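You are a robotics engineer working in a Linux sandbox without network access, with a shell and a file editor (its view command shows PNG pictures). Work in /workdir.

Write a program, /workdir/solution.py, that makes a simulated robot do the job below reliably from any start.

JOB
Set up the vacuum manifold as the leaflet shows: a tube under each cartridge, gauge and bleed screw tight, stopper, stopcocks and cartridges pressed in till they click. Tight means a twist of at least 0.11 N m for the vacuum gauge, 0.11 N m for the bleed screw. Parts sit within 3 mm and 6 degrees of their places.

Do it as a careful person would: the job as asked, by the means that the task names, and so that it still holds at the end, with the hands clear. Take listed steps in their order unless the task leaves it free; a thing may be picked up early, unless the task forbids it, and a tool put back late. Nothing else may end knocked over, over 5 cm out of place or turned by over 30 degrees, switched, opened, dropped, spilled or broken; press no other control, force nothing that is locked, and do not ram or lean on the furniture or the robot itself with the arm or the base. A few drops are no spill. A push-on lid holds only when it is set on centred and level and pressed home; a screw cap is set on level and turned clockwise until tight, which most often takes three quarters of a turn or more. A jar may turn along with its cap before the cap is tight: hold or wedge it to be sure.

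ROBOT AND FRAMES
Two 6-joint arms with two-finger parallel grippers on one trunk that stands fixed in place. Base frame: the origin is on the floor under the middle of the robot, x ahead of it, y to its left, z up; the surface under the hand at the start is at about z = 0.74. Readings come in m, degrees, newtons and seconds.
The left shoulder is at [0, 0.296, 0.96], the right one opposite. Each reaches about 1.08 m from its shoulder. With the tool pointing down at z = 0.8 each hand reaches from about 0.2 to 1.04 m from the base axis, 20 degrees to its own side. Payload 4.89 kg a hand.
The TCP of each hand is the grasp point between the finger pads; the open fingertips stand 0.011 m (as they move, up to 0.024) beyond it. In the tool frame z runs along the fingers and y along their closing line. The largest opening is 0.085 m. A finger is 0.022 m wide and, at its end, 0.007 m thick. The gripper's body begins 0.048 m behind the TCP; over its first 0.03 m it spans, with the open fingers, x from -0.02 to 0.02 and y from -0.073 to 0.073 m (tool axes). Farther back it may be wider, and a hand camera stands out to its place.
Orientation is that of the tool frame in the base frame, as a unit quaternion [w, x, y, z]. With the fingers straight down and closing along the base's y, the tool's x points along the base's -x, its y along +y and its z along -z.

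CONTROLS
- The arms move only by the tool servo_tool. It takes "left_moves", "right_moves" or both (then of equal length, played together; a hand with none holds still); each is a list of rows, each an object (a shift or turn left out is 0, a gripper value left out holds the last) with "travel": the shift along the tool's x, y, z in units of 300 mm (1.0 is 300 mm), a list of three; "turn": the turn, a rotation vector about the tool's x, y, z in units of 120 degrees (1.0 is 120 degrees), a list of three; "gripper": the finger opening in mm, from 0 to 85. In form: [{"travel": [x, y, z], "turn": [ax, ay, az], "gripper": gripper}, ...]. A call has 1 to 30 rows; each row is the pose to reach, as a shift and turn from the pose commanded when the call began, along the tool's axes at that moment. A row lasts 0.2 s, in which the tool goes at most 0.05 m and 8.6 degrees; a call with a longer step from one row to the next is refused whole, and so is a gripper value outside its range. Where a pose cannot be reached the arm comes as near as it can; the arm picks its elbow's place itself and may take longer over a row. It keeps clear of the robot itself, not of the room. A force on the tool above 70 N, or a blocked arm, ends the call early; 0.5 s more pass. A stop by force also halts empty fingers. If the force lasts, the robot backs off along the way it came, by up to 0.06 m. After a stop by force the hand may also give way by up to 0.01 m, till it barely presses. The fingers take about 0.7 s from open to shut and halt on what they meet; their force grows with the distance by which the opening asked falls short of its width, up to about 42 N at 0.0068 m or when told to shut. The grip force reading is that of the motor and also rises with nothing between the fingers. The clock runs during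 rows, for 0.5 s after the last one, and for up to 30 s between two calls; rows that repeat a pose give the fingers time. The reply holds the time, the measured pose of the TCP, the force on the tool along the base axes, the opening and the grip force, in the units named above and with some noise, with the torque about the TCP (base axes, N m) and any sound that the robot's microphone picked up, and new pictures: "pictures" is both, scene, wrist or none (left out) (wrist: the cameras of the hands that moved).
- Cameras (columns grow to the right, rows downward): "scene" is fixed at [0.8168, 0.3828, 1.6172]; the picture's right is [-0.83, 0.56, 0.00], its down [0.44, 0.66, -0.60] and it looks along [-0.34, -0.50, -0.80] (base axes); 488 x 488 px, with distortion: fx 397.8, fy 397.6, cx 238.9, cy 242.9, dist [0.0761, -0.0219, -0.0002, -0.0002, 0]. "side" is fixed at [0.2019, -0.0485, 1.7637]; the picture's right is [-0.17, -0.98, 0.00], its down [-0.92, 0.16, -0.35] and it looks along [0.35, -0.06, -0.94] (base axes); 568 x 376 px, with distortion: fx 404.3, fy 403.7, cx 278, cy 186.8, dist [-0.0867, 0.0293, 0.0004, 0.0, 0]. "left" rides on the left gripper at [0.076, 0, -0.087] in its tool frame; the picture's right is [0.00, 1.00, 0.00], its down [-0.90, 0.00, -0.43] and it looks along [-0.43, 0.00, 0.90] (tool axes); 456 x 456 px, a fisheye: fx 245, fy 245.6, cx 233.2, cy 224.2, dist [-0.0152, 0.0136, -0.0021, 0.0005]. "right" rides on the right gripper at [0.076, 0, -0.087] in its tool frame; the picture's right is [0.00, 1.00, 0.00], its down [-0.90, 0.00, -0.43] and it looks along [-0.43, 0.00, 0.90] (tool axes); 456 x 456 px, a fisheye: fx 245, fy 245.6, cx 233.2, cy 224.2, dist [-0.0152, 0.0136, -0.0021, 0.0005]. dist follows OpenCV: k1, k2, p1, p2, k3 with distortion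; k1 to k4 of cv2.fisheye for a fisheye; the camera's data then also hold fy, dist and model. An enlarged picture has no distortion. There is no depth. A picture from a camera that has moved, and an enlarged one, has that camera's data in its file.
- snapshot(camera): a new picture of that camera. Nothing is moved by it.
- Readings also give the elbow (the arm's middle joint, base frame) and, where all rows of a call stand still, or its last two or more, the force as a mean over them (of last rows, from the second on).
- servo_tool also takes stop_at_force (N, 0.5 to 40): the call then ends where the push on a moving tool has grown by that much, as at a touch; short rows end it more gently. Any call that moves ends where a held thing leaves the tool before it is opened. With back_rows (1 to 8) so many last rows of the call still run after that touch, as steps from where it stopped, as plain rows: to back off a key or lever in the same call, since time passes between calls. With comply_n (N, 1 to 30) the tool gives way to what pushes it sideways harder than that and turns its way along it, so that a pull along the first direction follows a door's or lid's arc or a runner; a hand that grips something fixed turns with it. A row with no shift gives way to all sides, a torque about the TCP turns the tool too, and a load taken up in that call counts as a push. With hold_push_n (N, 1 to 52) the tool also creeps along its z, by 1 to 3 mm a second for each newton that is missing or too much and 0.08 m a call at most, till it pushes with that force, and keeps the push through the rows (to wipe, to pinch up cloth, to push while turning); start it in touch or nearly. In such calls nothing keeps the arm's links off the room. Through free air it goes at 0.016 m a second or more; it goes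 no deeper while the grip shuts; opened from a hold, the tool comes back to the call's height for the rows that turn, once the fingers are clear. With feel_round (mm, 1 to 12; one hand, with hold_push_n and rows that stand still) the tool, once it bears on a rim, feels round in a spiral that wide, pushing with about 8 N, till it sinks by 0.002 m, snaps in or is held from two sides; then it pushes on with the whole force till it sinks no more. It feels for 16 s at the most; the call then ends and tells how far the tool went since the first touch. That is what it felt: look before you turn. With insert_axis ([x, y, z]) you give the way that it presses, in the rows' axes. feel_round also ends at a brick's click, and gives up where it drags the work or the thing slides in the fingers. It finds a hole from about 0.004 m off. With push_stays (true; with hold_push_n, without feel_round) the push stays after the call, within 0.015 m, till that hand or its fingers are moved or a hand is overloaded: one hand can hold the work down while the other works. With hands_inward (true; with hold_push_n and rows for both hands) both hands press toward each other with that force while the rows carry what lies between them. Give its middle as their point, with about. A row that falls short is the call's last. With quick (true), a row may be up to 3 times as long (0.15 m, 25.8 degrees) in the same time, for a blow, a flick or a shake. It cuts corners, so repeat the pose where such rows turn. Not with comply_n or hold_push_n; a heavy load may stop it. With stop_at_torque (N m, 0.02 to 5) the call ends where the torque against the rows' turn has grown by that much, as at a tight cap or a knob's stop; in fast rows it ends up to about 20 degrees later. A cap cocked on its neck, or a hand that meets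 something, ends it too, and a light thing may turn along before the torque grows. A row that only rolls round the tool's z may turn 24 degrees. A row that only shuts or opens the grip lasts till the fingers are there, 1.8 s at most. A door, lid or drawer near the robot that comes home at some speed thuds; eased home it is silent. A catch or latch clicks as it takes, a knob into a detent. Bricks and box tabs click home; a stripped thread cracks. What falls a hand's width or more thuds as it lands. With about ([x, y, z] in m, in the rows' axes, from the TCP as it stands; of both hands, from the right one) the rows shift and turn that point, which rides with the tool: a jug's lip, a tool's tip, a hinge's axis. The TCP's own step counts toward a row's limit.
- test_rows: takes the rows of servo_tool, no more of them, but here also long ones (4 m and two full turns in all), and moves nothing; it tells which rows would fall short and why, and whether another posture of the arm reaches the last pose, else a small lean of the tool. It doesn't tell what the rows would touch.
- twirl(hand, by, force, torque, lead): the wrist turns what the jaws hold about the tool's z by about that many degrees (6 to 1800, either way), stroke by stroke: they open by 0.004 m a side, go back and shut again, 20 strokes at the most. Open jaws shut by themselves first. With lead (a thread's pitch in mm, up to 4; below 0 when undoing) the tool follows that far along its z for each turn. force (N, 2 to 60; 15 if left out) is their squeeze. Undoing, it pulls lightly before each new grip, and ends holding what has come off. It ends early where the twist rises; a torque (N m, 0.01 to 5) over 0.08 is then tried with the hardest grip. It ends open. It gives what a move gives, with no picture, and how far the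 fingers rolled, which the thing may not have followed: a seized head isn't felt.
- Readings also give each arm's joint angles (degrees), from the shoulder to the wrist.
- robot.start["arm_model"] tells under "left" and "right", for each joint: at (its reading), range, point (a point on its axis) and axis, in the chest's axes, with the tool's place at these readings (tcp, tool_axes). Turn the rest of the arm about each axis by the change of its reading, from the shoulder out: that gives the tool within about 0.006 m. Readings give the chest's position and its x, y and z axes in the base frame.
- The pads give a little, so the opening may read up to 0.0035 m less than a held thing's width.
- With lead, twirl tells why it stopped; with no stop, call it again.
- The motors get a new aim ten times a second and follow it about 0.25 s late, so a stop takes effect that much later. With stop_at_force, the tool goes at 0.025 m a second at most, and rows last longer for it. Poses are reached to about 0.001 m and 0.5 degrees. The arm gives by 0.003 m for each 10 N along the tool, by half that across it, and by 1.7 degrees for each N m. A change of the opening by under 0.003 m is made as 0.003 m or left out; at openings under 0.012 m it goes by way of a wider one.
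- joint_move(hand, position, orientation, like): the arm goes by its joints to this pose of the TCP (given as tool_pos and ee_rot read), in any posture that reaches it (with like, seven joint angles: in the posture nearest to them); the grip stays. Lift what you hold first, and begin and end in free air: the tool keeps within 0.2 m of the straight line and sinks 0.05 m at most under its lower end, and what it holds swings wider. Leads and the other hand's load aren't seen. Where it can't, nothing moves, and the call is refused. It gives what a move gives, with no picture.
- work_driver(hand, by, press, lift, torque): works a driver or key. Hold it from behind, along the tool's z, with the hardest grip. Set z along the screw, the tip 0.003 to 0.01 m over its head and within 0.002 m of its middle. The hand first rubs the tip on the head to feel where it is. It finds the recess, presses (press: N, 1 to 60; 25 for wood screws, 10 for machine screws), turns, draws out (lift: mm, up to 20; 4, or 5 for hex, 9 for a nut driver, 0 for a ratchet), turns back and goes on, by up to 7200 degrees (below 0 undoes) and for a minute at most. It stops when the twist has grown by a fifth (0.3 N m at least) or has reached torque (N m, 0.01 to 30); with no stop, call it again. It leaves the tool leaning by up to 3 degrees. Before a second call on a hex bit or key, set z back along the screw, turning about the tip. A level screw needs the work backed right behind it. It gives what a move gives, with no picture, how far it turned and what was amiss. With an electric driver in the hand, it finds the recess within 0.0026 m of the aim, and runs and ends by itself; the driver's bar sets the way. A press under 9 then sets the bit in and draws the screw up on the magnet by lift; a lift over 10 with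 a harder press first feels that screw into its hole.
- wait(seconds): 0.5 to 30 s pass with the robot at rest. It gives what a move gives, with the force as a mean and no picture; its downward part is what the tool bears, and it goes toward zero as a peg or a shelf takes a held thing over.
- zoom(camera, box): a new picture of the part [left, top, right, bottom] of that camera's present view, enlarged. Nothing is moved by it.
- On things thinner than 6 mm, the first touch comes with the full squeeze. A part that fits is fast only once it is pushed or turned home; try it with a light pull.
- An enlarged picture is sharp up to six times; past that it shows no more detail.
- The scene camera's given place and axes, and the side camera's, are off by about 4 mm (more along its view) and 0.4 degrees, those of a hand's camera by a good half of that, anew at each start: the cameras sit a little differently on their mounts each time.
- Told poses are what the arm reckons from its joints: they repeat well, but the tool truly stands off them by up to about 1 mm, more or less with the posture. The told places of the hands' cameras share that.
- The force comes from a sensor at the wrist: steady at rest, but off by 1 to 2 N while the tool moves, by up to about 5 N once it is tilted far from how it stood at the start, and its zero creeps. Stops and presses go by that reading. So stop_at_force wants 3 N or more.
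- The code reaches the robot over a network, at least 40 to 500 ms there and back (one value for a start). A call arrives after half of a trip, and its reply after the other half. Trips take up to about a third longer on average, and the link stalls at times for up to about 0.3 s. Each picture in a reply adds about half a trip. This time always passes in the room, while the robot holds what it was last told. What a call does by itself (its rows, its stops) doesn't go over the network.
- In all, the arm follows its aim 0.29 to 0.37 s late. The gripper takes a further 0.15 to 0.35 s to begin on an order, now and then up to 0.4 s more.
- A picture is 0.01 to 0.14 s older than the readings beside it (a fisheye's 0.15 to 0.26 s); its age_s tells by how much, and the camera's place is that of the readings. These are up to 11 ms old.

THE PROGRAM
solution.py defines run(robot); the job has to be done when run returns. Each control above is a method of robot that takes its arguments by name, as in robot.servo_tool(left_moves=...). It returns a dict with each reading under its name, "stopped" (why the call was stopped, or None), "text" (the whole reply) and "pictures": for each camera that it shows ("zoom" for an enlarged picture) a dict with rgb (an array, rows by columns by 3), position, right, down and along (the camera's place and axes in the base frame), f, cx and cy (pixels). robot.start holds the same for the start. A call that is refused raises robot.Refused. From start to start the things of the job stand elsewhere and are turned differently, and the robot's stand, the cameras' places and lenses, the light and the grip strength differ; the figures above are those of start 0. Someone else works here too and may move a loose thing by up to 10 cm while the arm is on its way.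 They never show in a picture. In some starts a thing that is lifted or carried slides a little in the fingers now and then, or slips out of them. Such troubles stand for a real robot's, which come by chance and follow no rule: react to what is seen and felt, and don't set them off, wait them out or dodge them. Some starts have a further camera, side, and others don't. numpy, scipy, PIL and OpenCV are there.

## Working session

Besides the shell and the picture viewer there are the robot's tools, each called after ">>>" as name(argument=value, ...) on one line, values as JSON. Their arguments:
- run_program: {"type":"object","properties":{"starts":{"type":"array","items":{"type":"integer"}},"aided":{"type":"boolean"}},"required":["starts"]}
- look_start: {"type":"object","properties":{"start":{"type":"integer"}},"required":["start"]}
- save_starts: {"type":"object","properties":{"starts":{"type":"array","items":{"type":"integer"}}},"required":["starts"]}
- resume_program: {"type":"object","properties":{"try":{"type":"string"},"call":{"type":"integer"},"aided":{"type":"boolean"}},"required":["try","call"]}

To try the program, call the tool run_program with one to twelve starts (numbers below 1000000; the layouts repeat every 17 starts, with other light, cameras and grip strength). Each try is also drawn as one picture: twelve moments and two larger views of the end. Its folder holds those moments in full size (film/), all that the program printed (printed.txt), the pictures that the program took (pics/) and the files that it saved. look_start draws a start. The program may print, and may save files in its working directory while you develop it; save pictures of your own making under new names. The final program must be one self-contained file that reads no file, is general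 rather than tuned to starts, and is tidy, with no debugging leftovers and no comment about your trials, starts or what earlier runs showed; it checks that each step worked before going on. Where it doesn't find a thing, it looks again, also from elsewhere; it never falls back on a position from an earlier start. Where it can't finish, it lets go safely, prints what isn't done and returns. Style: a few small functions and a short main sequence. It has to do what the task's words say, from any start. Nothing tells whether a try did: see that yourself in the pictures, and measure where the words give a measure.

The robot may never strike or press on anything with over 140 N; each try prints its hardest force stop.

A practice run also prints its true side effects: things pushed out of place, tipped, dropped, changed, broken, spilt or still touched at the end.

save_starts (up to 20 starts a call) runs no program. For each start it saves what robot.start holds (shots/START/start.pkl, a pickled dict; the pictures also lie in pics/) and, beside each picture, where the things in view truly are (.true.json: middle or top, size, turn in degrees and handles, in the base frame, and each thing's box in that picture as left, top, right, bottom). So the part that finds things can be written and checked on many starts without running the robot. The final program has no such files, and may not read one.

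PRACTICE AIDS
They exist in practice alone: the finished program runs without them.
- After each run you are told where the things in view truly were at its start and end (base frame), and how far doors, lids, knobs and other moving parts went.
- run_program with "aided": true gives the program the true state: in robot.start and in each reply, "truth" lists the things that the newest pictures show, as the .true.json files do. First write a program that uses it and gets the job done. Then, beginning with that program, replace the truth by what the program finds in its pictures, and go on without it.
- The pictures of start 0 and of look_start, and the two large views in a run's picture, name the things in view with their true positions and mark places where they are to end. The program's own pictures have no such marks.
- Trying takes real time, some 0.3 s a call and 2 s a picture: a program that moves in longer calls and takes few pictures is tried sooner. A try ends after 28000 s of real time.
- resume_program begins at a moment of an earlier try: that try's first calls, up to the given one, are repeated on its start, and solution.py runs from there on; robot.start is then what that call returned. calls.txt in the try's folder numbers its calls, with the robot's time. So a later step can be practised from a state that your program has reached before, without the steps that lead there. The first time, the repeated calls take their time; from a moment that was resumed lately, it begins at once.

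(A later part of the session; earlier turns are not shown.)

```bash
cd /workdir && ls && wc -l src/*.py && cat src/a_geom.py src/b_arm.py
```

```text
build.py
dev.py
devhooks.py
ed.py
exp
fits.py
mont.py
pics
runs
shots
solution.py
src
start0
t_cal.py
t_dim.py
t_held.py
t_pad.py
t_pad2.py
t_pad3.py
t_parts.py
t_plan.py
t_tank.py
tools.py
v
  143 src/a_geom.py
  230 src/b_arm.py
  173 src/c_see.py
  174 src/d_models.py
   97 src/e_find.py
  162 src/f_bench.py
  140 src/g_plan.py
  273 src/h_work.py
   35 src/z_main.py
 1427 total
"""Sets up the vacuum manifold: rack, tubes, lid, gauge, bleed screw, stopper, stopcocks, cartridges.

Lengths are in mm, angles in degrees, poses are 4 x 4 matrices in the base frame. Everything is
found with the hand cameras. A part that lies on its side is picked up by one hand and passed to
the other, which takes it from its top end and puts it in.
"""
import functools
import itertools
from collections import namedtuple

import cv2
import numpy as np
from scipy import fft, ndimage
from scipy.spatial.transform import Rotation

X, Y, Z = np.eye(3)
inv = np.linalg.inv
norm = np.linalg.norm


class Trouble(Exception):
    """A step did not work."""


# ---------------------------------------------------------------- poses and solids

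def pose(rotation=np.eye(3), position=(0, 0, 0)):
    result = np.eye(4)
    result[:3, :3], result[:3, 3] = rotation, position
    return result


def shift(x=0, y=0, z=0):
    return pose(position=(x, y, z))


def turn(axis, degrees):
    return pose(Rotation.from_rotvec(np.multiply(axis, degrees), degrees=True).as_matrix())


def flat(x, y, z, yaw):
    return shift(x, y, z) @ turn(Z, yaw)


def yaw_of(frame):
    return np.degrees(np.arctan2(frame[1, 0], frame[0, 0]))


def angle_between(a, b):
    return np.degrees(Rotation.from_matrix(a[:3, :3].T @ b[:3, :3]).magnitude())


def apply(frame, points):
    return np.asarray(points, float) @ np.swapaxes(frame[..., :3, :3], -1, -2) + frame[..., None, :3, 3]


def spot(frame, x=0, y=0, z=0):
    return frame[:3, :3] @ (x, y, z) + frame[:3, 3]


def unit(vectors):
    return vectors / np.maximum(norm(vectors, axis=-1, keepdims=True), 1e-9)


def tilt_of(frame):
    return np.degrees(np.arccos(np.clip(frame[2, 2], -1, 1)))


def apart(a, b):
    return norm(a[:3, 3] - b[:3, 3])


def frame_along(z, x_hint, position=(0, 0, 0)):
    """The pose with this z axis whose x axis is nearest to the hint."""
    z = unit(np.asarray(z, float))
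    y = unit(np.cross(z, np.add(x_hint, (1e-6, 2e-6, 0))))
    return pose(np.column_stack([np.cross(y, z), y, z]), position)


DOWN = turn(Y, 180)


class Solid:
    """A box, or a cylinder along its z, given by its middle and half sizes."""

    def __init__(self, frame, half, is_round=False):
        self.frame, self.half, self.is_round = frame, np.array(half, float), is_round

    def at(self, frame):
        return Solid(frame @ self.frame, self.half, self.is_round)

    def points(self):
        return apply(self.frame, surface(tuple(self.half), self.is_round))

    def distance(self, points):
        local = np.abs((points - self.frame[:3, 3]) @ self.frame[:3, :3])
        if self.is_round:
            over = np.stack([np.hypot(local[..., 0], local[..., 1]), local[..., 2]], -1) - self.half[1:]
        else:
            over = local - self.half
        return norm(np.maximum(over, 0), axis=-1) + np.minimum(over.max(-1), 0)


@functools.cache
def surface(half, is_round):
    """Points spread over a cylinder's side or along a box's edges."""
    x, y, z = (np.linspace(-h, h, int(np.clip(h // 5, 1, 4)) * 2 + 1) for h in half)
    if is_round:
        ring = np.radians(np.arange(0, 360, 30))
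        return np.array([(half[0] * np.cos(a), half[0] * np.sin(a), h) for a in ring for h in z])
    return np.array([p for p in itertools.product(x, y, z) if np.isclose(np.abs(p), half).sum() > 1])


def box(x, y, z):
    spans = np.array([x, y, z], float)
    return Solid(shift(*spans.mean(1)), np.abs(spans[:, 1] - spans[:, 0]) / 2)


def cylinder(radius, low, high, x=0):
    return Solid(shift(x, 0, (low + high) / 2), (radius, radius, (high - low) / 2), True)


def placed(solids, frame):
    return [solid.at(frame) for solid in solids]


def skin(solids):
    return np.vstack([solid.points for solid in solids])


def clearance(points, solids, radii=0, reach=70):
    """The least distance from points (or balls) to the solids, up to reach."""
    points = np.asarray(points)
    cloud = points.reshape(-1, 3)
    low, high = cloud.min(0), cloud.max(0)
    least = reach
    for solid in solids:
        if solid.distance((low + high) / 2) - norm(high - low) / 2 - np.max(radii) < least:
            least = min(least, (solid.distance(points) - radii).min())
    return least


# ---------------------------------------------------------------- the arms

UPPER_ARM, FOREARM, SIDESTEP, WRIST, TOOL = 425, 392, 134, 100, 242
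JOINT_RANGE = np.array([(-110, 110), (-60, 100), (14, 148), (-40, 235), (22, 158), (-170, 170)])
CAMERA = shift(76, 0, -87) @ turn(Y, -25.5) @ turn(Z, 90)


def fingertip(gap):
    """How far the fingertips stand beyond the TCP at this opening."""
    return np.sqrt(57.15 ** 2 - (gap / 2 - 5.5) ** 2) - 32.9


@functools.cache
def gripper(gap):
    """The gripper's solids in the tool frame; the two pads come first."""
    tip, y = fingertip(gap), gap / 2
    fingers = [((-11, 11), (y, y + 6.8), (tip - 37, tip)),
               ((-8, 8), (y + 6.8, y + 13), (tip - 37, tip - 6)),
               ((-20, 20), (y + 4, y + 16), (tip - 62, tip - 37)),
               ((-14, 14), (y + 16, y / 2 + 45), (-58, tip - 44)),
               ((-20, 20), (0, 66 + gap / 12), (-97, -58))]
    return ([box(x, np.multiply(side, ys), z) for x, ys, z in fingers for side in (1, -1)]
            + [box((-20, 20), (-25, 25), (-58, -46)), cylinder(40, -200, -97),
               box((-55, -31), (-20, 20), (-116, -78)), box((36, 97), (-17, 17), (-120, -83))])


def gripper_room(tool, gap, solids):
    """The clearance of the empty gripper at this pose."""
    parts = gripper(round(gap, 1))
    near = [solid for solid in solids if solid.half.max() < 40 and solid.distance(tool[:3, 3]) < 70]
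    least = clearance(apply(tool, skin(parts)), solids)
    return min(least, clearance(apply(inv(tool), skin(near)), parts)) if near and least > 0 else least


class Chain:
    """The kinematics of one arm, elbow up. side is 1 for the right arm and -1 for the left."""

    def __init__(self, side, base):
        self.side, self.base = side, np.array(base, float)

    def joints(self, tool):
        """The joint angles for a tool pose, or None where it is out of range."""
        axis = tool[:3, 2]
        wrist = tool[:3, 3] - TOOL * axis - self.base
        radius = np.hypot(wrist[0], wrist[1])
        if radius < SIDESTEP + 60:
            return None
        swing = np.arctan2(wrist[1], wrist[0]) - self.side * np.arcsin(SIDESTEP / radius)
        out = np.array([np.cos(swing), np.sin(swing), 0])
        lean = np.arctan2(axis @ out, axis[2]) - np.pi / 2
        link = np.sin(lean) * out + np.cos(lean) * Z
        ahead, up = (wrist - WRIST * link) @ out, (wrist - WRIST * link)[2]
        cosine = (ahead ** 2 + up ** 2 - UPPER_ARM ** 2 - FOREARM ** 2) / (2 * UPPER_ARM * FOREARM)
        if abs(cosine) > 1:
            return None
        elbow = np.arccos(cosine)
        lift = np.arctan2(ahead, up) - np.arctan2(FOREARM * np.sin(elbow), UPPER_ARM + FOREARM * cosine)
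        angles = np.degrees([
            self.side * swing, lift, elbow, (lift + elbow - lean + np.pi) % (2 * np.pi) - np.pi / 2,
            np.arccos(np.clip(self.side * axis @ np.cross(Z, out), -1, 1)),
            np.arctan2(self.side * tool[:3, 1] @ link, -tool[:3, 0] @ link)])
        return angles

    def reaches(self, tool):
        angles = self.joints(tool)
        return angles is not None and bool(np.all((angles > JOINT_RANGE[:, 0]) & (angles < JOINT_RANGE[:, 1])))

    def shape(self, angles):
        """The tool pose at these joint angles, and the arm as balls (middles and radii)."""
        swing, lift, elbow, pitch, bend, roll = np.radians(angles)
        out = np.array([np.cos(swing), self.side * np.sin(swing), 0])
        inward = self.side * np.cross(Z, out)
        lean = lift + elbow - pitch + np.pi / 2
        upper, fore, link, square = (np.sin(a) * out + np.cos(a) * Z
                                     for a in (lift, lift + elbow, lean, lean + np.pi / 2))
        axis = np.cos(bend) * inward + np.sin(bend) * square
        x = -np.cos(roll) * link - self.side * np.sin(roll) * np.cross(axis, link)
        knee = self.base + UPPER_ARM * upper
        end = knee + FOREARM * fore
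        wrist = end + SIDESTEP * inward + WRIST * link
        rods = [(self.base + 138 * inward, knee + 138 * inward, 6, 60),
                (knee + 25 * inward, knee + 150 * inward, 3, 60),
                (knee + 7 * inward, end + 7 * inward, 8, 42),
                (end - 13 * inward, end + 127 * inward, 4, 42),
                (end + SIDESTEP * inward - 15 * link, wrist + 10 * link, 3, 42),
                (wrist - 20 * axis, wrist + 60 * axis, 3, 42)]
        middles = np.vstack([np.linspace(a, b, count) for a, b, count, _ in rods])
        radii = np.concatenate([np.full(count, radius) for _, _, count, radius in rods])
        return pose(np.column_stack([x, np.cross(axis, x), axis]), wrist + TOOL * axis), middles, radii


class Hand:
    """One arm with its gripper and camera."""

    def __init__(self, robot, name):
        self.robot, self.name = robot, name
        base = np.add(robot.start["chest position"], robot.start["arm_model"][name]["point"][0]) * 1000
        self.chain = Chain(1 if name == "right" else -1, base)
        self.lens = robot.start["pictures"][name]
        self.eye = CAMERA[:3, 3]
        self.park = shift(400, -340 * self.chain.side, 1100) @ DOWN
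        self.thing = self.grasp = self.held = self.other = None
        self.read(robot.start)

    @property
    def load(self):
        return placed(self.thing.solids, self.held) if self.thing else []

    def read(self, reply):
        w, x, y, z = reply[self.name + "_ee_rot"]
        self.tool = pose(Rotation.from_quat([x, y, z, w]).as_matrix(),
                         np.multiply(reply[self.name + "_tool_pos"], 1000))
        self.gap = reply[self.name + "_finger_gap"] * 1000
        self.force = np.array(reply[self.name + "_contact_force"])
        self.torque = np.array(reply[self.name + "_torque"])

    def call(self, control, **arguments):
        reply = getattr(self.robot, control)(**arguments)
        self.read(reply)
        self.other.read(reply)
        trace(self, control, arguments, reply)  # DEV
        return reply

    def servo(self, tools, gap=None, **options):
        """Sends the tool through these poses, one a row."""
        rows = []
        for tool in tools:
            step = inv(self.tool) @ tool
            rows.append({"travel": (step[:3, 3] / 300).tolist(),
                         "turn": (Rotation.from_matrix(step[:3, :3]).as_rotvec(degrees=True) / 120).tolist()})
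            if gap is not None:
                rows[-1]["gripper"] = float(np.clip(gap, 0, 85))
        return self.call("servo_tool", **{self.name + "_moves": rows}, **options)

    def line(self, goal, step=25, rest=2, **options):
        """Moves straight to the goal and rests there for some rows."""
        change = inv(self.tool) @ goal
        spin = Rotation.from_matrix(change[:3, :3]).as_rotvec(degrees=True)
        count = int(min(30 - rest, max(norm(change[:3, 3]) / step, norm(spin) / 7) + 1))
        tools = [self.tool @ shift(*change[:3, 3] * k) @ turn(spin, k) for k in np.linspace(0, 1, count + 1)[1:]]
        return self.servo(tools + [goal] * rest, **options)

    def settle(self, goal, tolerance=0.25):
        """Moves straight to the goal and takes out what error remains."""
        for _ in range(3):
            if norm(self.tool[:3, 3] - goal[:3, 3]) < tolerance and angle_between(self.tool, goal) < 0.3:
                return
            self.line(goal)

    def grip(self, gap):
        self.servo([self.tool] * 2, gap=gap)
        return self.gap

    def wait(self, seconds=0.5):
        return self.call("wait", seconds=seconds)

    def arm(self, tool):
        """The links of the arm as solids, with the tool at this pose."""
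        _, middles, radii = self.chain.shape(self.chain.joints(tool))
        return [Solid(shift(*middle), (radius,) * 3, True) for middle, radius in zip(middles, radii)]

    def body(self):
        return self.arm(self.tool) + placed(gripper(round(self.gap)) + self.load, self.tool)

    def arm_fits(self, tool, solids):
        """Whether the arm reaches this pose with its links well clear of the solids."""
        if not self.chain.reaches(tool):
            return False
        _, middles, radii = self.chain.shape(self.chain.joints(tool))
        return clearance(middles, solids, radii) > 12

    def room_along(self, path, solids, gap=None):
        """The least clearance of the arm, gripper and load over a list of joint angles."""
        tools, middles, radii = map(np.array, zip(*map(self.chain.shape, path)))
        points = apply(tools, skin(gripper(round(self.gap if gap is None else gap)) + self.load))
        own = norm(points[:, ::7, None] - middles[:, None, :17], axis=-1) - radii[:, None, :17]
        return min(clearance(points, solids), clearance(middles, solids, radii), own.min() - 10)

    def route(self, goal, solids):
        """Joint angles in short steps that lead to the goal clear of the solids, or None."""
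        start, end = self.chain.joints(self.tool), self.chain.joints(goal)
        at_start, at_end = self.room_along([start], solids), self.room_along([end], solids)
        needed = min(20, at_start - 1, at_end - 1)
        for stops in self.detours(goal) if at_end > 0 else ():
            if all(map(self.chain.reaches, stops)):
                corners = [start, *map(self.chain.joints, stops), end]
                path = np.vstack([self.steps(a, b) for a, b in zip(corners, corners[1:])])
                if self.room_along(path, solids) >= needed:
                    return path
        return None

    def detours(self, goal):
        yield []
        top = max(self.tool[2, 3], goal[2, 3])
        for height in (top, top + 50, top + 110):
            over = [shift(z=height - end[2, 3]) @ end for end in (self.tool, goal)]
            yield from ([over[0]], [over[1]], over)
        chance = np.random.default_rng(0)
        for _ in range(150):
            yield [shift(*chance.uniform((-150, -100, 0), (30, 100, 200))) @ end for end in (self.tool, goal)]

    def steps(self, start, end):
        tools = [self.chain.shape(angles)[0] for angles in np.linspace(start, end, 9)]
        count = 8 * max(max(norm(a[:3, 3] - b[:3, 3]) / 44, angle_between(a, b) / 7.6)
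                        for a, b in zip(tools, tools[1:]))
        return np.linspace(start, end, int(count) + 2)[1:]

    def travel(self, goal, solids, gap=None):
        """Moves through free air to the goal, round the solids and the other arm."""
        path = self.route(goal, solids + self.other.body()) if self.chain.reaches(goal) else None
        if path is None:
            raise Trouble(f"the {self.name} arm has no free way")
        tools = [self.chain.shape(angles)[0] for angles in path] + [goal] * 2
        for piece in np.array_split(tools, -(-len(tools) // 24)):
            if self.servo(piece, gap)["stopped"]:
                raise Trouble(f"the {self.name} arm was stopped on its way")
        if norm(self.tool[:3, 3] - goal[:3, 3]) > 10:
            raise Trouble(f"the {self.name} arm fell short")

    def look(self, point, width):
        """An enlarged picture that spans about this width around a point."""
        local = spot(inv(self.tool @ CAMERA), *point)
        off_axis = np.arctan2(norm(local[:2]), local[2])
        middle = (self.lens["cx"], self.lens["cy"]) + self.lens["f"] * off_axis * unit(local[:2])
        half = max(38, self.lens["f"] * np.arctan(width / 2 / norm(local)))
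        middle = np.clip(middle, half, np.array(self.lens["rgb"].shape[1::-1]) - half)
        corners = [int(round(v)) for v in (*(middle - half), *(middle + half))]
        return View(self.robot.zoom(camera=self.name, box=corners)["pictures"]["zoom"], self, norm(local))
```

```bash
cd /workdir && cat src/c_see.py src/d_models.py
```

```text
# ---------------------------------------------------------------- pictures and edge fitting

HUES = {"red": 0, "yellow": 45, "green": 135, "blue": 222, "purple": 272}


class View:
    """An enlarged picture with the place of its camera."""

    def __init__(self, picture, hand, distance):
        axes = np.column_stack([picture[name] for name in ("right", "down", "along")])
        self.eye = spot(hand.tool, *hand.eye)
        self.frame = pose(Rotation.from_matrix(axes).as_matrix(), self.eye)
        self.told = pose(self.frame[:3, :3], np.multiply(picture["position"], 1000))  # DEV
        self.hand, self.distance = hand, distance
        self.hand_solids = placed(gripper(round(hand.gap)), hand.tool)[:10]
        self.focal, self.middle = picture["f"], np.array([picture["cx"], picture["cy"]])
        self.rgb = cv2.GaussianBlur(picture["rgb"].astype(np.float32), (0, 0), 0.8)
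        self.size = np.array(self.rgb.shape[1::-1])
        keep(self, picture)  # DEV

    def project(self, points):
        local = (points - self.eye) @ self.frame[:3, :3]
        return self.middle + self.focal * local[..., :2] / np.maximum(local[..., 2:], 1)

    def rays(self, pixels):
        slopes = (np.reshape(pixels, (-1, 2)) - self.middle) / self.focal
        return unit(np.column_stack([slopes, np.ones(len(slopes))]) @ self.frame[:3, :3].T)

    def on_level(self, pixels, height):
        rays = self.rays(pixels)
        return self.eye + rays * ((height - self.eye[2]) / np.minimum(rays[:, 2:], -1e-3))

    def shows(self, points, margin=2):
        pixels = self.project(points)
        return np.all((pixels >= margin) & (pixels < self.size - 1 - margin), axis=-1)

    def sample(self, image, points):
        pixels = self.project(points).astype(np.float32)
        return cv2.remap(image, pixels[..., 0], pixels[..., 1], cv2.INTER_LINEAR, borderMode=cv2.BORDER_REPLICATE)

    def paints(self):
        """For each paint, how surely each pixel has it. White and black are told by the surroundings."""
        balanced = self.rgb / np.median(self.rgb[::4, ::4], axis=(0, 1))
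        hue = cv2.cvtColor(balanced, cv2.COLOR_RGB2HSV)[..., 0]
        vivid = np.clip((np.ptp(balanced, axis=2) / (balanced.max(2) + 0.15) - 0.27) / 0.14, 0, 1)
        maps = {name: vivid * (np.abs((hue - middle + 180) % 360 - 180) < 25) for name, middle in HUES.items()}
        grey = np.log(balanced.mean(2) + 0.1)
        window = int(min(11 * self.focal / self.distance, 41))
        grey -= cv2.resize(ndimage.median_filter(grey[4::8, 4::8], window), grey.shape[::-1])
        maps["white"] = np.clip(grey / 0.22, 0, 1) * (1 - vivid)
        maps["black"] = np.clip(-grey / 0.5, 0, 1) * (1 - vivid)
        return maps

    def covered(self, points, solids):
        """Which of the points lie behind these solids."""
        to_eye = self.eye - points
        samples = points[:, None] + unit(to_eye)[:, None] * np.geomspace(1.5, 110, 30)[:, None]
        hidden = np.zeros(len(points), bool)
        for solid in solids:
            hidden |= (solid.distance(samples) < -0.25).any(1)
        return hidden


# An edge is a row of point, tangent and contrast: 1 where the left side, seen from above, is the
# brighter one, -1 where it is the darker one, 0 where it may be either.

def circle(x, y, z, radius, contrast, count=24):
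    angles = np.arange(count) * 2 * np.pi / count
    cos, sin, one = np.cos(angles), np.sin(angles), np.ones(count)
    return np.column_stack([x + radius * cos, y + radius * sin, z * one, -sin, cos, 0 * one, contrast * one])


def segment(start, end, contrast, spacing=5):
    length = norm(np.subtract(end, start))
    count = max(2, int(length / spacing))
    points = np.add(start, np.outer((np.arange(count) + 0.5) / count, np.subtract(end, start)))
    return np.column_stack([points, np.tile([*np.subtract(end, start) / length, contrast], (count, 1))])


def rectangle(x, y, z, contrast, spacing=5):
    corners = [(x[0], y[0], z), (x[1], y[0], z), (x[1], y[1], z), (x[0], y[1], z)]
    return np.vstack([segment(a, b, contrast, spacing) for a, b in zip(corners, corners[1:] + corners[:1])])


def measure_edges(view, edges, frame, span, hiders=()):
    """Looks across each edge for its place: points, normals, offsets and strengths (0 to 1)."""
    points, tangents = apply(frame, edges[:, :3]), edges[:, 3:6] @ frame[:3, :3].T
    seen = view.shows(points)
    seen[seen] = ~view.covered(points[seen], [*hiders, *view.hand_solids])
    points, tangents, contrast = points[seen], tangents[seen], edges[seen, 6:]
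    if not len(points):
        return points, points, np.zeros(0), np.zeros(0)
    normals = unit(np.cross(points - view.eye, tangents))
    pixel = norm(frame[:3, 3] - view.eye) / view.focal
    reach = max(span, 1.5 * pixel)
    step = max(0.5 * pixel, reach / 12)
    offsets = np.arange(-int(reach / step) - 4, int(reach / step) + 5) * step
    profiles = view.sample(view.rgb, points[:, None] + normals[:, None] * offsets[:, None])
    slopes = ndimage.gaussian_filter1d(profiles, 1.2, axis=1, order=1) * max(1, 1.3 * pixel / step)
    rise = np.sqrt((slopes ** 2).mean(2)) * ((contrast == 0) | (contrast * slopes.sum(2) < 0))
    peaks = (rise >= np.roll(rise, 1, 1)) & (rise >= np.roll(rise, -1, 1)) & (np.abs(offsets) <= reach)
    strength = peaks * rise / (rise + 0.025 * (profiles.mean(2) + 25))
    best = np.clip(np.argmax(strength * (1 - 0.4 * (offsets / reach) ** 2), axis=1), 1, len(offsets) - 2)
    rows = np.arange(len(points))
    left, top, right = (rise[rows, best + k] for k in (-1, 0, 1))
    fine = np.clip((right - left) / np.maximum(2 * (2 * top - left - right), 1e-9), -0.5, 0.5)
    return points, normals, offsets[best] + fine * step, strength[rows, best]


def robust_solve(matrix, offsets, strengths, scale, stiffness, pull=0):
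    solution = np.zeros(matrix.shape[1])
    for width in (2 * scale, scale, scale, scale / 2):
        weighted = matrix.T * (strengths / (1 + ((offsets - matrix @ solution) / width) ** 2)) ** 2
        solution = np.linalg.solve(weighted @ matrix + np.diag(stiffness), weighted @ offsets + pull)
    return solution


def motion_rows(frame, points, normals):
    """How far each edge moves for a small shift (mm) and turn (degrees) of the frame in its own axes."""
    arms, normals = apply(inv(frame), points), normals @ frame[:3, :3]
    return np.column_stack([normals, np.radians(np.cross(arms, normals))])


def nudged(frame, step):
    return frame @ shift(*step[:3]) @ turn(step[3:], 1)


# How far a pose may be off, in mm along its axes and degrees about them.
UPRIGHT, ON_LEVEL, ANY_WAY = (9, 9, 5, 0, 0, 20), (9, 9, 0, 0, 0, 20), (9, 9, 9, 20, 20, 30)


def fit(views, model, frame, slack, spans=(4, 2.5, 1.5, 0.8, 0.5), hiders=(), axes=None):
    """Moves a model till its edges lie on those of the pictures. Gives its pose and a score of 0 to 1."""
    axes = frame if axes is None else axes
    offset = inv(axes) @ frame
    stiffness, moved = (0.4 / np.maximum(slack, 1e-4)) ** 2, np.zeros(6)
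    for span in spans:
        found = [measure_edges(view, model.edges(view, frame), frame, span, hiders) for view in views]
        points, normals, offsets, strengths = (np.concatenate(column) for column in zip(*found))
        if len(points) < 12:
            return frame, 0
        matrix = motion_rows(axes, points, normals)
        step = robust_solve(matrix, offsets, strengths, max(span / 2, 0.3), stiffness, -stiffness * moved)
        axes, moved = nudged(axes, step), moved + step
        frame = axes @ offset
    pixel = max(norm(frame[:3, 3] - view.eye) / view.focal for view in views)
    return frame, np.mean(strengths / (1 + ((offsets - matrix @ step) / max(0.3, 0.8 * pixel)) ** 4))


def search(view, model, level, yaws, cell=1.5):
    """The best places of a model's marks on their level, from a picture laid flat."""
    height = level + model.marks[0, 2]
    corners = view.on_level(np.array([(0, 0), (1, 0), (0, 1), (1, 1)]) * view.size, height)[:, :2]
    low = np.maximum(corners.min(0), view.eye[:2] - 400)
    shape = [fft.next_fast_len(int(n)) for n in (np.minimum(corners.max(0), view.eye[:2] + 400) - low) / cell + 1]
    grid = np.dstack([*(np.indices(shape) * cell + low[:, None, None]), np.full(shape, height)])
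    flatten = cv2.GaussianBlur(np.log(view.sample(view.rgb, grid) + 25).mean(2), (0, 0), 0.7)
    slope = np.gradient(flatten, axis=0) + 1j * np.gradient(flatten, axis=1)
    field = fft.fft2(slope / (np.abs(slope) + 0.04) * view.shows(grid, 4))
    found = []
    for yaw in yaws:
        spin = np.exp(1j * np.radians(yaw))
        places, normals = (model.marks[:, 0:2] @ (1, 1j) * spin / cell, model.marks[:, 3:5] @ (1j, -1) * spin)
        stamp = np.zeros(shape, np.complex64)
        np.add.at(stamp, (np.rint(places.real).astype(int) % shape[0], np.rint(places.imag).astype(int) % shape[1]),
                  normals * model.marks[:, 6])
        scores = fft.ifft2(field * fft.fft2(stamp).conj()).real / len(places)
        peak = np.unravel_index(scores.argmax(), shape)
        found.append((scores.max(), flat(*(low + np.multiply(peak, cell)), level, yaw)))
    return [frame for _, frame in sorted(found, key=lambda item: -item[0])]


# ---------------------------------------------------------------- the things
# Large things have x along their row of holes (gauge end first), y away from the printed numbers
# and their origin in the middle of their underside. Small parts have z along their axis and their
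# origin at the tip of their stem.

PORTS = np.arange(-70, 71, 28)
TUBE_SEATS = np.arange(-76, 77, 38)
BOSS = 119
RIM = 97
ROUND = range(0, 360, 15)

# A grasp is the tool's pose in a thing's frame, the width gripped, the opening to come with, a cost
# and what it is good for: to "seat" the thing, to "pass" it to the other hand or only to "shift" it.
Grasp = namedtuple("Grasp", "pose width opening cost use")

# A seat is the thing that carries it, the pose on that, the turns about z that are as good, and the
# height over it from which the way leads straight down.
Seat = namedtuple("Seat", "carrier pose yaws rise")


def from_above(tip, width, opening, cost=0, yaws=ROUND, leans=(0,)):
    """Grasps with the fingertips at this point; at yaw 0 they close along the thing's y."""
    return [Grasp(flat(*tip, yaw) @ DOWN @ turn(Y, lean) @ shift(z=-fingertip(width)), width, opening,
                  cost + abs(lean), "seat") for lean in leans for yaw in yaws]


class Pads:
    """The edges of a hand's own finger pads, by which its camera is calibrated."""

    def edges(self, view, frame):
        tip, lines = fingertip(view.hand.gap), []
        for side in (1, -1):
            y = side * view.hand.gap / 2
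            lines += [segment((11, y + 1.75 * side, tip - 35), (11, y + 1.75 * side, tip - 4), -side, 1),
                      segment((11, y + 6.85 * side, tip - 35), (11, y + 6.85 * side, tip - 4), side, 1),
                      segment((10.4, y + 0.5 * side, tip - 1), (10.4, y + 6 * side, tip - 1), side, 0.4),
                      segment((-11, y, tip - 28), (-11, y, tip - 5), side, 1),
                      segment((-7, y, tip), (7, y, tip), side, 1)]
        return np.vstack(lines)


class Fixture:
    """A large thing.

    marks are edges on one level, to search by. slab (half length, half width, low, high, contrast)
    is a block whose outline shows. glances are the points to look at for an exact measure, and
    sure is the least score of a fit that is believed.
    """

    def __init__(self, name, solids, marks, more=(), slab=None, glass=(), glances=(), sure=0.5, tops=(), seat=None):
        self.name, self.opaque, self.solids = name, solids, [*solids, *glass]
        self.marks, self.more, self.slab = np.vstack(marks), more, slab
        self.glances, self.sure, self.tops, self.seat = glances, sure, tops, seat
        self.middle = np.array([0, 0, self.marks[0, 2]])

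    def edges(self, view, frame):
        lines = [self.marks, *self.more]
        if self.slab:
            x, y, low, high, contrast = self.slab
            corners = np.array([(-x, -y), (x, -y), (x, y), (-x, y)])
            eye = spot(inv(frame), *view.eye)[:2]
            for a, b in zip(corners, np.roll(corners, -1, 0)):
                z = low if (eye - a) @ (a + b) > 0 else high
                lines.append(segment((*a, z), (*b, z), contrast, min(5, norm(b - a) / 30)))
        lines = np.vstack(lines)
        return lines[~view.covered(apply(frame, lines[:, :3]), placed(self.opaque, frame))]


def tube_stand(count):
    """The tube stand with tubes left in its last seats."""
    rims = [circle(x, 0, 79, radius, side) for x in TUBE_SEATS[5 - count:] for radius, side in ((8, 1), (6.9, -1))]
    holes = [circle(x, 0, 32, 8.8, -1) for x in TUBE_SEATS[:5 - count]]
    marks, more = (rims, holes) if count > 2 else (holes, rims)
    return Fixture("tube stand", [box((-99, 99), (-25, 25), (0, 32))], marks, more, slab=(99, 25, 0.3, 31.7, 0))


TANK = Fixture(
    "tank", [box((-149, 149), (-50, 50), (0, 4))],
    [rectangle((-135.7, -95.3), (-48.8, -38.8), 4, 1, 1.5), rectangle((-149, 149), (-50, 50), 4, -1, 8)],
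    slab=(149, 50, 0.3, 3.7, -1), glances=[(-105, -45, 4), (105, -45, 4)], sure=0.33,
    glass=[box((-143.5, 143.5), (-36.5, 36.5), (4, 9)), box((143.5, 170), (-7, 7), (10, 40))]
    + [box((-143.5, 143.5), (32.5 * side, 36.5 * side), (9, RIM)) for side in (1, -1)]
    + [box((139.5 * side, 143.5 * side), (-36.5, 36.5), (9, RIM)) for side in (1, -1)])
RACK = Fixture(
    "rack", [box((-98, 98), (-14, 14), (0, 45)), box((-138, 138), (-14, 14), (0, 4)),
             box((-104, -98), (-31, 31), (0, 76)), box((98, 104), (-31, 31), (0, 76))],
    [circle(x, 0, 45, 8.5, -1) for x in PORTS]
    + [segment((-90 * side, -13.9 * side, 45), (90 * side, -13.9 * side, 45), 1, 8) for side in (1, -1)],
    [rectangle((x - 3, x + 3), (-31, 31), 75.8, 0, 4) for x in (-101, 101)]
    + [segment((-90, y, 0.2), (90, y, 0.2), 0, 6) for y in (-13.9, 13.9)],
    glances=[(-55, 0, 45), (55, 0, 45)], seat=Seat(TANK, shift(z=9), (0, 180), 100),
    tops=[grasp for x in (-101, 101) for grasp in from_above((x, 0, 53), 6, 26, 0, (90, -90), (0, 15, -15))])
LID = Fixture(
    "lid", [box((-145, 145), (-38, 38), (6, 13.5)), box((-139, 139), (-32, 32), (0, 6)),
            box((-88, 88), (-13, 13), (13.5, 29.8)), cylinder(10, 13.5, 25.8, -BOSS), cylinder(10, 13.5, 25.8, BOSS)],
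    [circle(x, 0, 30, 10.9, -1, 32) for x in PORTS[:5]] + [circle(x, 0, 30, 4.35, 1, 8) for x in PORTS[:5]],
    [circle(PORTS[5], 0, 28.9, 2.3, -1, 12)] + [circle(x, 0, 25.7, 9.9, 0, 20) for x in (-BOSS, BOSS)],
    slab=(145, 38, 6.3, 13.2, 0), glances=[(-65, 0, 30), (65, 0, 30)], seat=Seat(TANK, shift(z=91), (0,), 20),
    tops=from_above((0, 0, 16.5), 26, 46, 0, (0, 180), (0, 15, -15)))
WIDE_HOLES = [(0, -47, 12), (78.4, -47, 12)]
PLATE = Fixture(
    "parts plate", [box((-96, 96), (-68, 68), (0, 12))],
    [circle(x, y, 12, 3, -1, 10) for x in np.arange(-2, 3) * 39.2 for y in (47, 0)]
    + [circle(-78.4, -47, 12, 3, -1, 10)] + [circle(*hole, 5.5, -1, 12) for hole in WIDE_HOLES])
STAND = tube_stand(5)


def surroundings(plate):
    """The walls, the window sill, the leaflets and the other kit, which stand round the parts plate."""
    leaflets = [box((0, 10), y, (0, 312)).at(shift(x) @ turn(Y, 30.5))
                for x, y in ((134, (-271, 149)), (119, (730, 1150)))]
    return placed([box((-900, 700), (-400, -278), (0, 1500)), box((350, 700), (-400, 1600), (0, 1500)),
                   box((272, 400), (191, 1600), (160, 208)), box((-95, 100), (612, 760), (0, 65)),
                   box((-190, 100), (815, 1200), (0, 130)), *leaflets], shift(*plate[:3, 3]))


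class Part:
    """A small part made of sections (radius, low, high, paint) and perhaps a fin.

    tops are the grasps by which it is put into its seat; holds are the stretches (low, high, width)
    by which it can be picked up from the side.
    """

    def __init__(self, name, sections, seat, tops, holds, fin=None, more=(), sure=0.45):
        self.name, self.sections, self.seat, self.tops, self.holds, self.fin = name, sections, seat, tops, holds, fin
        self.solids = self.opaque = [cylinder(*section[:3]) for section in sections] + [fin] * bool(fin)
        self.paints = [section[3] for section in sections] + [sections[-1][3]] * bool(fin)
        self.length, self.sure = sections[-1][2], sure
        self.middle = np.array([0, 0, self.length / 2])
        self.glances = [self.middle]
        self.rims = np.vstack([*more, *(circle(0, 0, z, radius - 0.2, 0, int(4 * radius + 8))
                                        for radius, low, high, _ in sections for z in (low + 0.15, high - 0.15))])

    def edges(self, view, frame):
        eye = spot(inv(frame), *view.eye)
        lines = [self.rims]
        for radius, low, high, _ in self.sections:
            spread = np.arccos(min(1, radius / np.hypot(eye[0], eye[1])))
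            for angle in np.arctan2(eye[1], eye[0]) + np.array([spread, -spread]):
                x, y = radius * np.cos(angle), radius * np.sin(angle)
                if high - low > 3 and spread > 0.5:
                    lines.append(segment((x, y, low + 1), (x, y, high - 1), 0, 1.2))
        if self.fin:
            (x, _, z), (dx, dy, dz) = self.fin.frame[:3, 3], self.fin.half - 0.2
            for y in (-dy, dy):
                corners = [(x - dx, y, z - dz), (x + dx, y, z - dz), (x + dx, y, z + dz), (x - dx, y, z + dz)]
                lines += [segment(a, b, 0, 1) for a, b in zip(corners, corners[1:])]
        lines = np.vstack(lines)
        return lines[~view.covered(apply(frame, lines[:, :3]), placed(self.solids, frame))]


STEM = (2.15, 0, 9)
TUBES = [Part(f"tube {number}", [(6, 0, 3, "glass"), (8, 3, 52, "glass"), (8, 52, 68, "white"), (8.1, 68, 75, "glass")],
              Seat(RACK, shift(x, 0, 4.5), ROUND, 95), from_above((0, 0, 55), 16, 28) + from_above((0, 0, 64), 16, 28, 40),
              [(4, 30, 16), (25, 52, 16), (50, 75, 16)], more=[circle(0, 0, 75, 6.9, -1, 32)], sure=0.3)
         for number, x in enumerate(PORTS[:5], 1)]
GAUGE = Part("gauge", [(4.5, 0, 10, "yellow"), (7.5, 10, 19, "yellow"), (20, 19, 39.5, "steel"), (18.3, 39.5, 40, "white")],
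             Seat(LID, shift(-BOSS, 0, 16), ROUND, 22), from_above((0, 0, 24), 40, 56) + from_above((0, 0, 31), 40, 56, 40),
             [(10, 17.5, 15), (0, 8.5, 9), (19, 40, 40)])
BLEED = Part("bleed screw", [(4.5, 0, 10, "yellow"), (7.5, 10, 16, "yellow"), (13.5, 16, 30, "yellow")],
             Seat(LID, shift(BOSS, 0, 16), ROUND, 22), from_above((0, 0, 18), 27, 42) + from_above((0, 0, 23), 27, 42, 40),
             [(0, 8.5, 9), (16, 30, 27)])
STOPPER = Part("stopper", [(*STEM, "black"), (6.5, 9, 26, "black")], Seat(LID, shift(PORTS[5], 0, 21), ROUND, 20),
               from_above((0, 0, 14), 13, 25) + from_above((0, 0, 19), 13, 25, 40), [(0, 7.5, 4.3), (9, 26, 13)])
STOPCOCKS = [Part(f"{colour} stopcock", [(*STEM, "white"), (6.5, 9, 35, colour)], Seat(LID, flat(x, 0, 21, -90), (0,), 20),
                  from_above((3.5, 0, 17), 20, 32, 0, (90, -90)) + from_above((0, 0, 29), 13, 23, 60),
                  [(0, 7.5, 4.3), (29, 35, 13)], box((6, 13.5), (-2, 2), (12, 28)))
             for colour, x in zip(HUES, PORTS)]
CARTRIDGES = [Part(f"{colour} cartridge", [(*STEM, "white"), (7.75, 9, 27, "white"), (7.75, 27, 68.5, colour),
                                           (7.75, 68.5, 71, "white"), (10.5, 71, 73, "white")],
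                   Seat(LID, shift(x, 0, 47), ROUND, 20), from_above((0, 0, 31.5), 15.5, 31),
                   [(9, 29, 15.5), (0, 7.5, 4.3), (25, 47, 15.5), (46, 68, 15.5)])
              for colour, x in zip(HUES, PORTS)]
FITTINGS = [GAUGE, BLEED, STOPPER, *STOPCOCKS, *CARTRIDGES]
```

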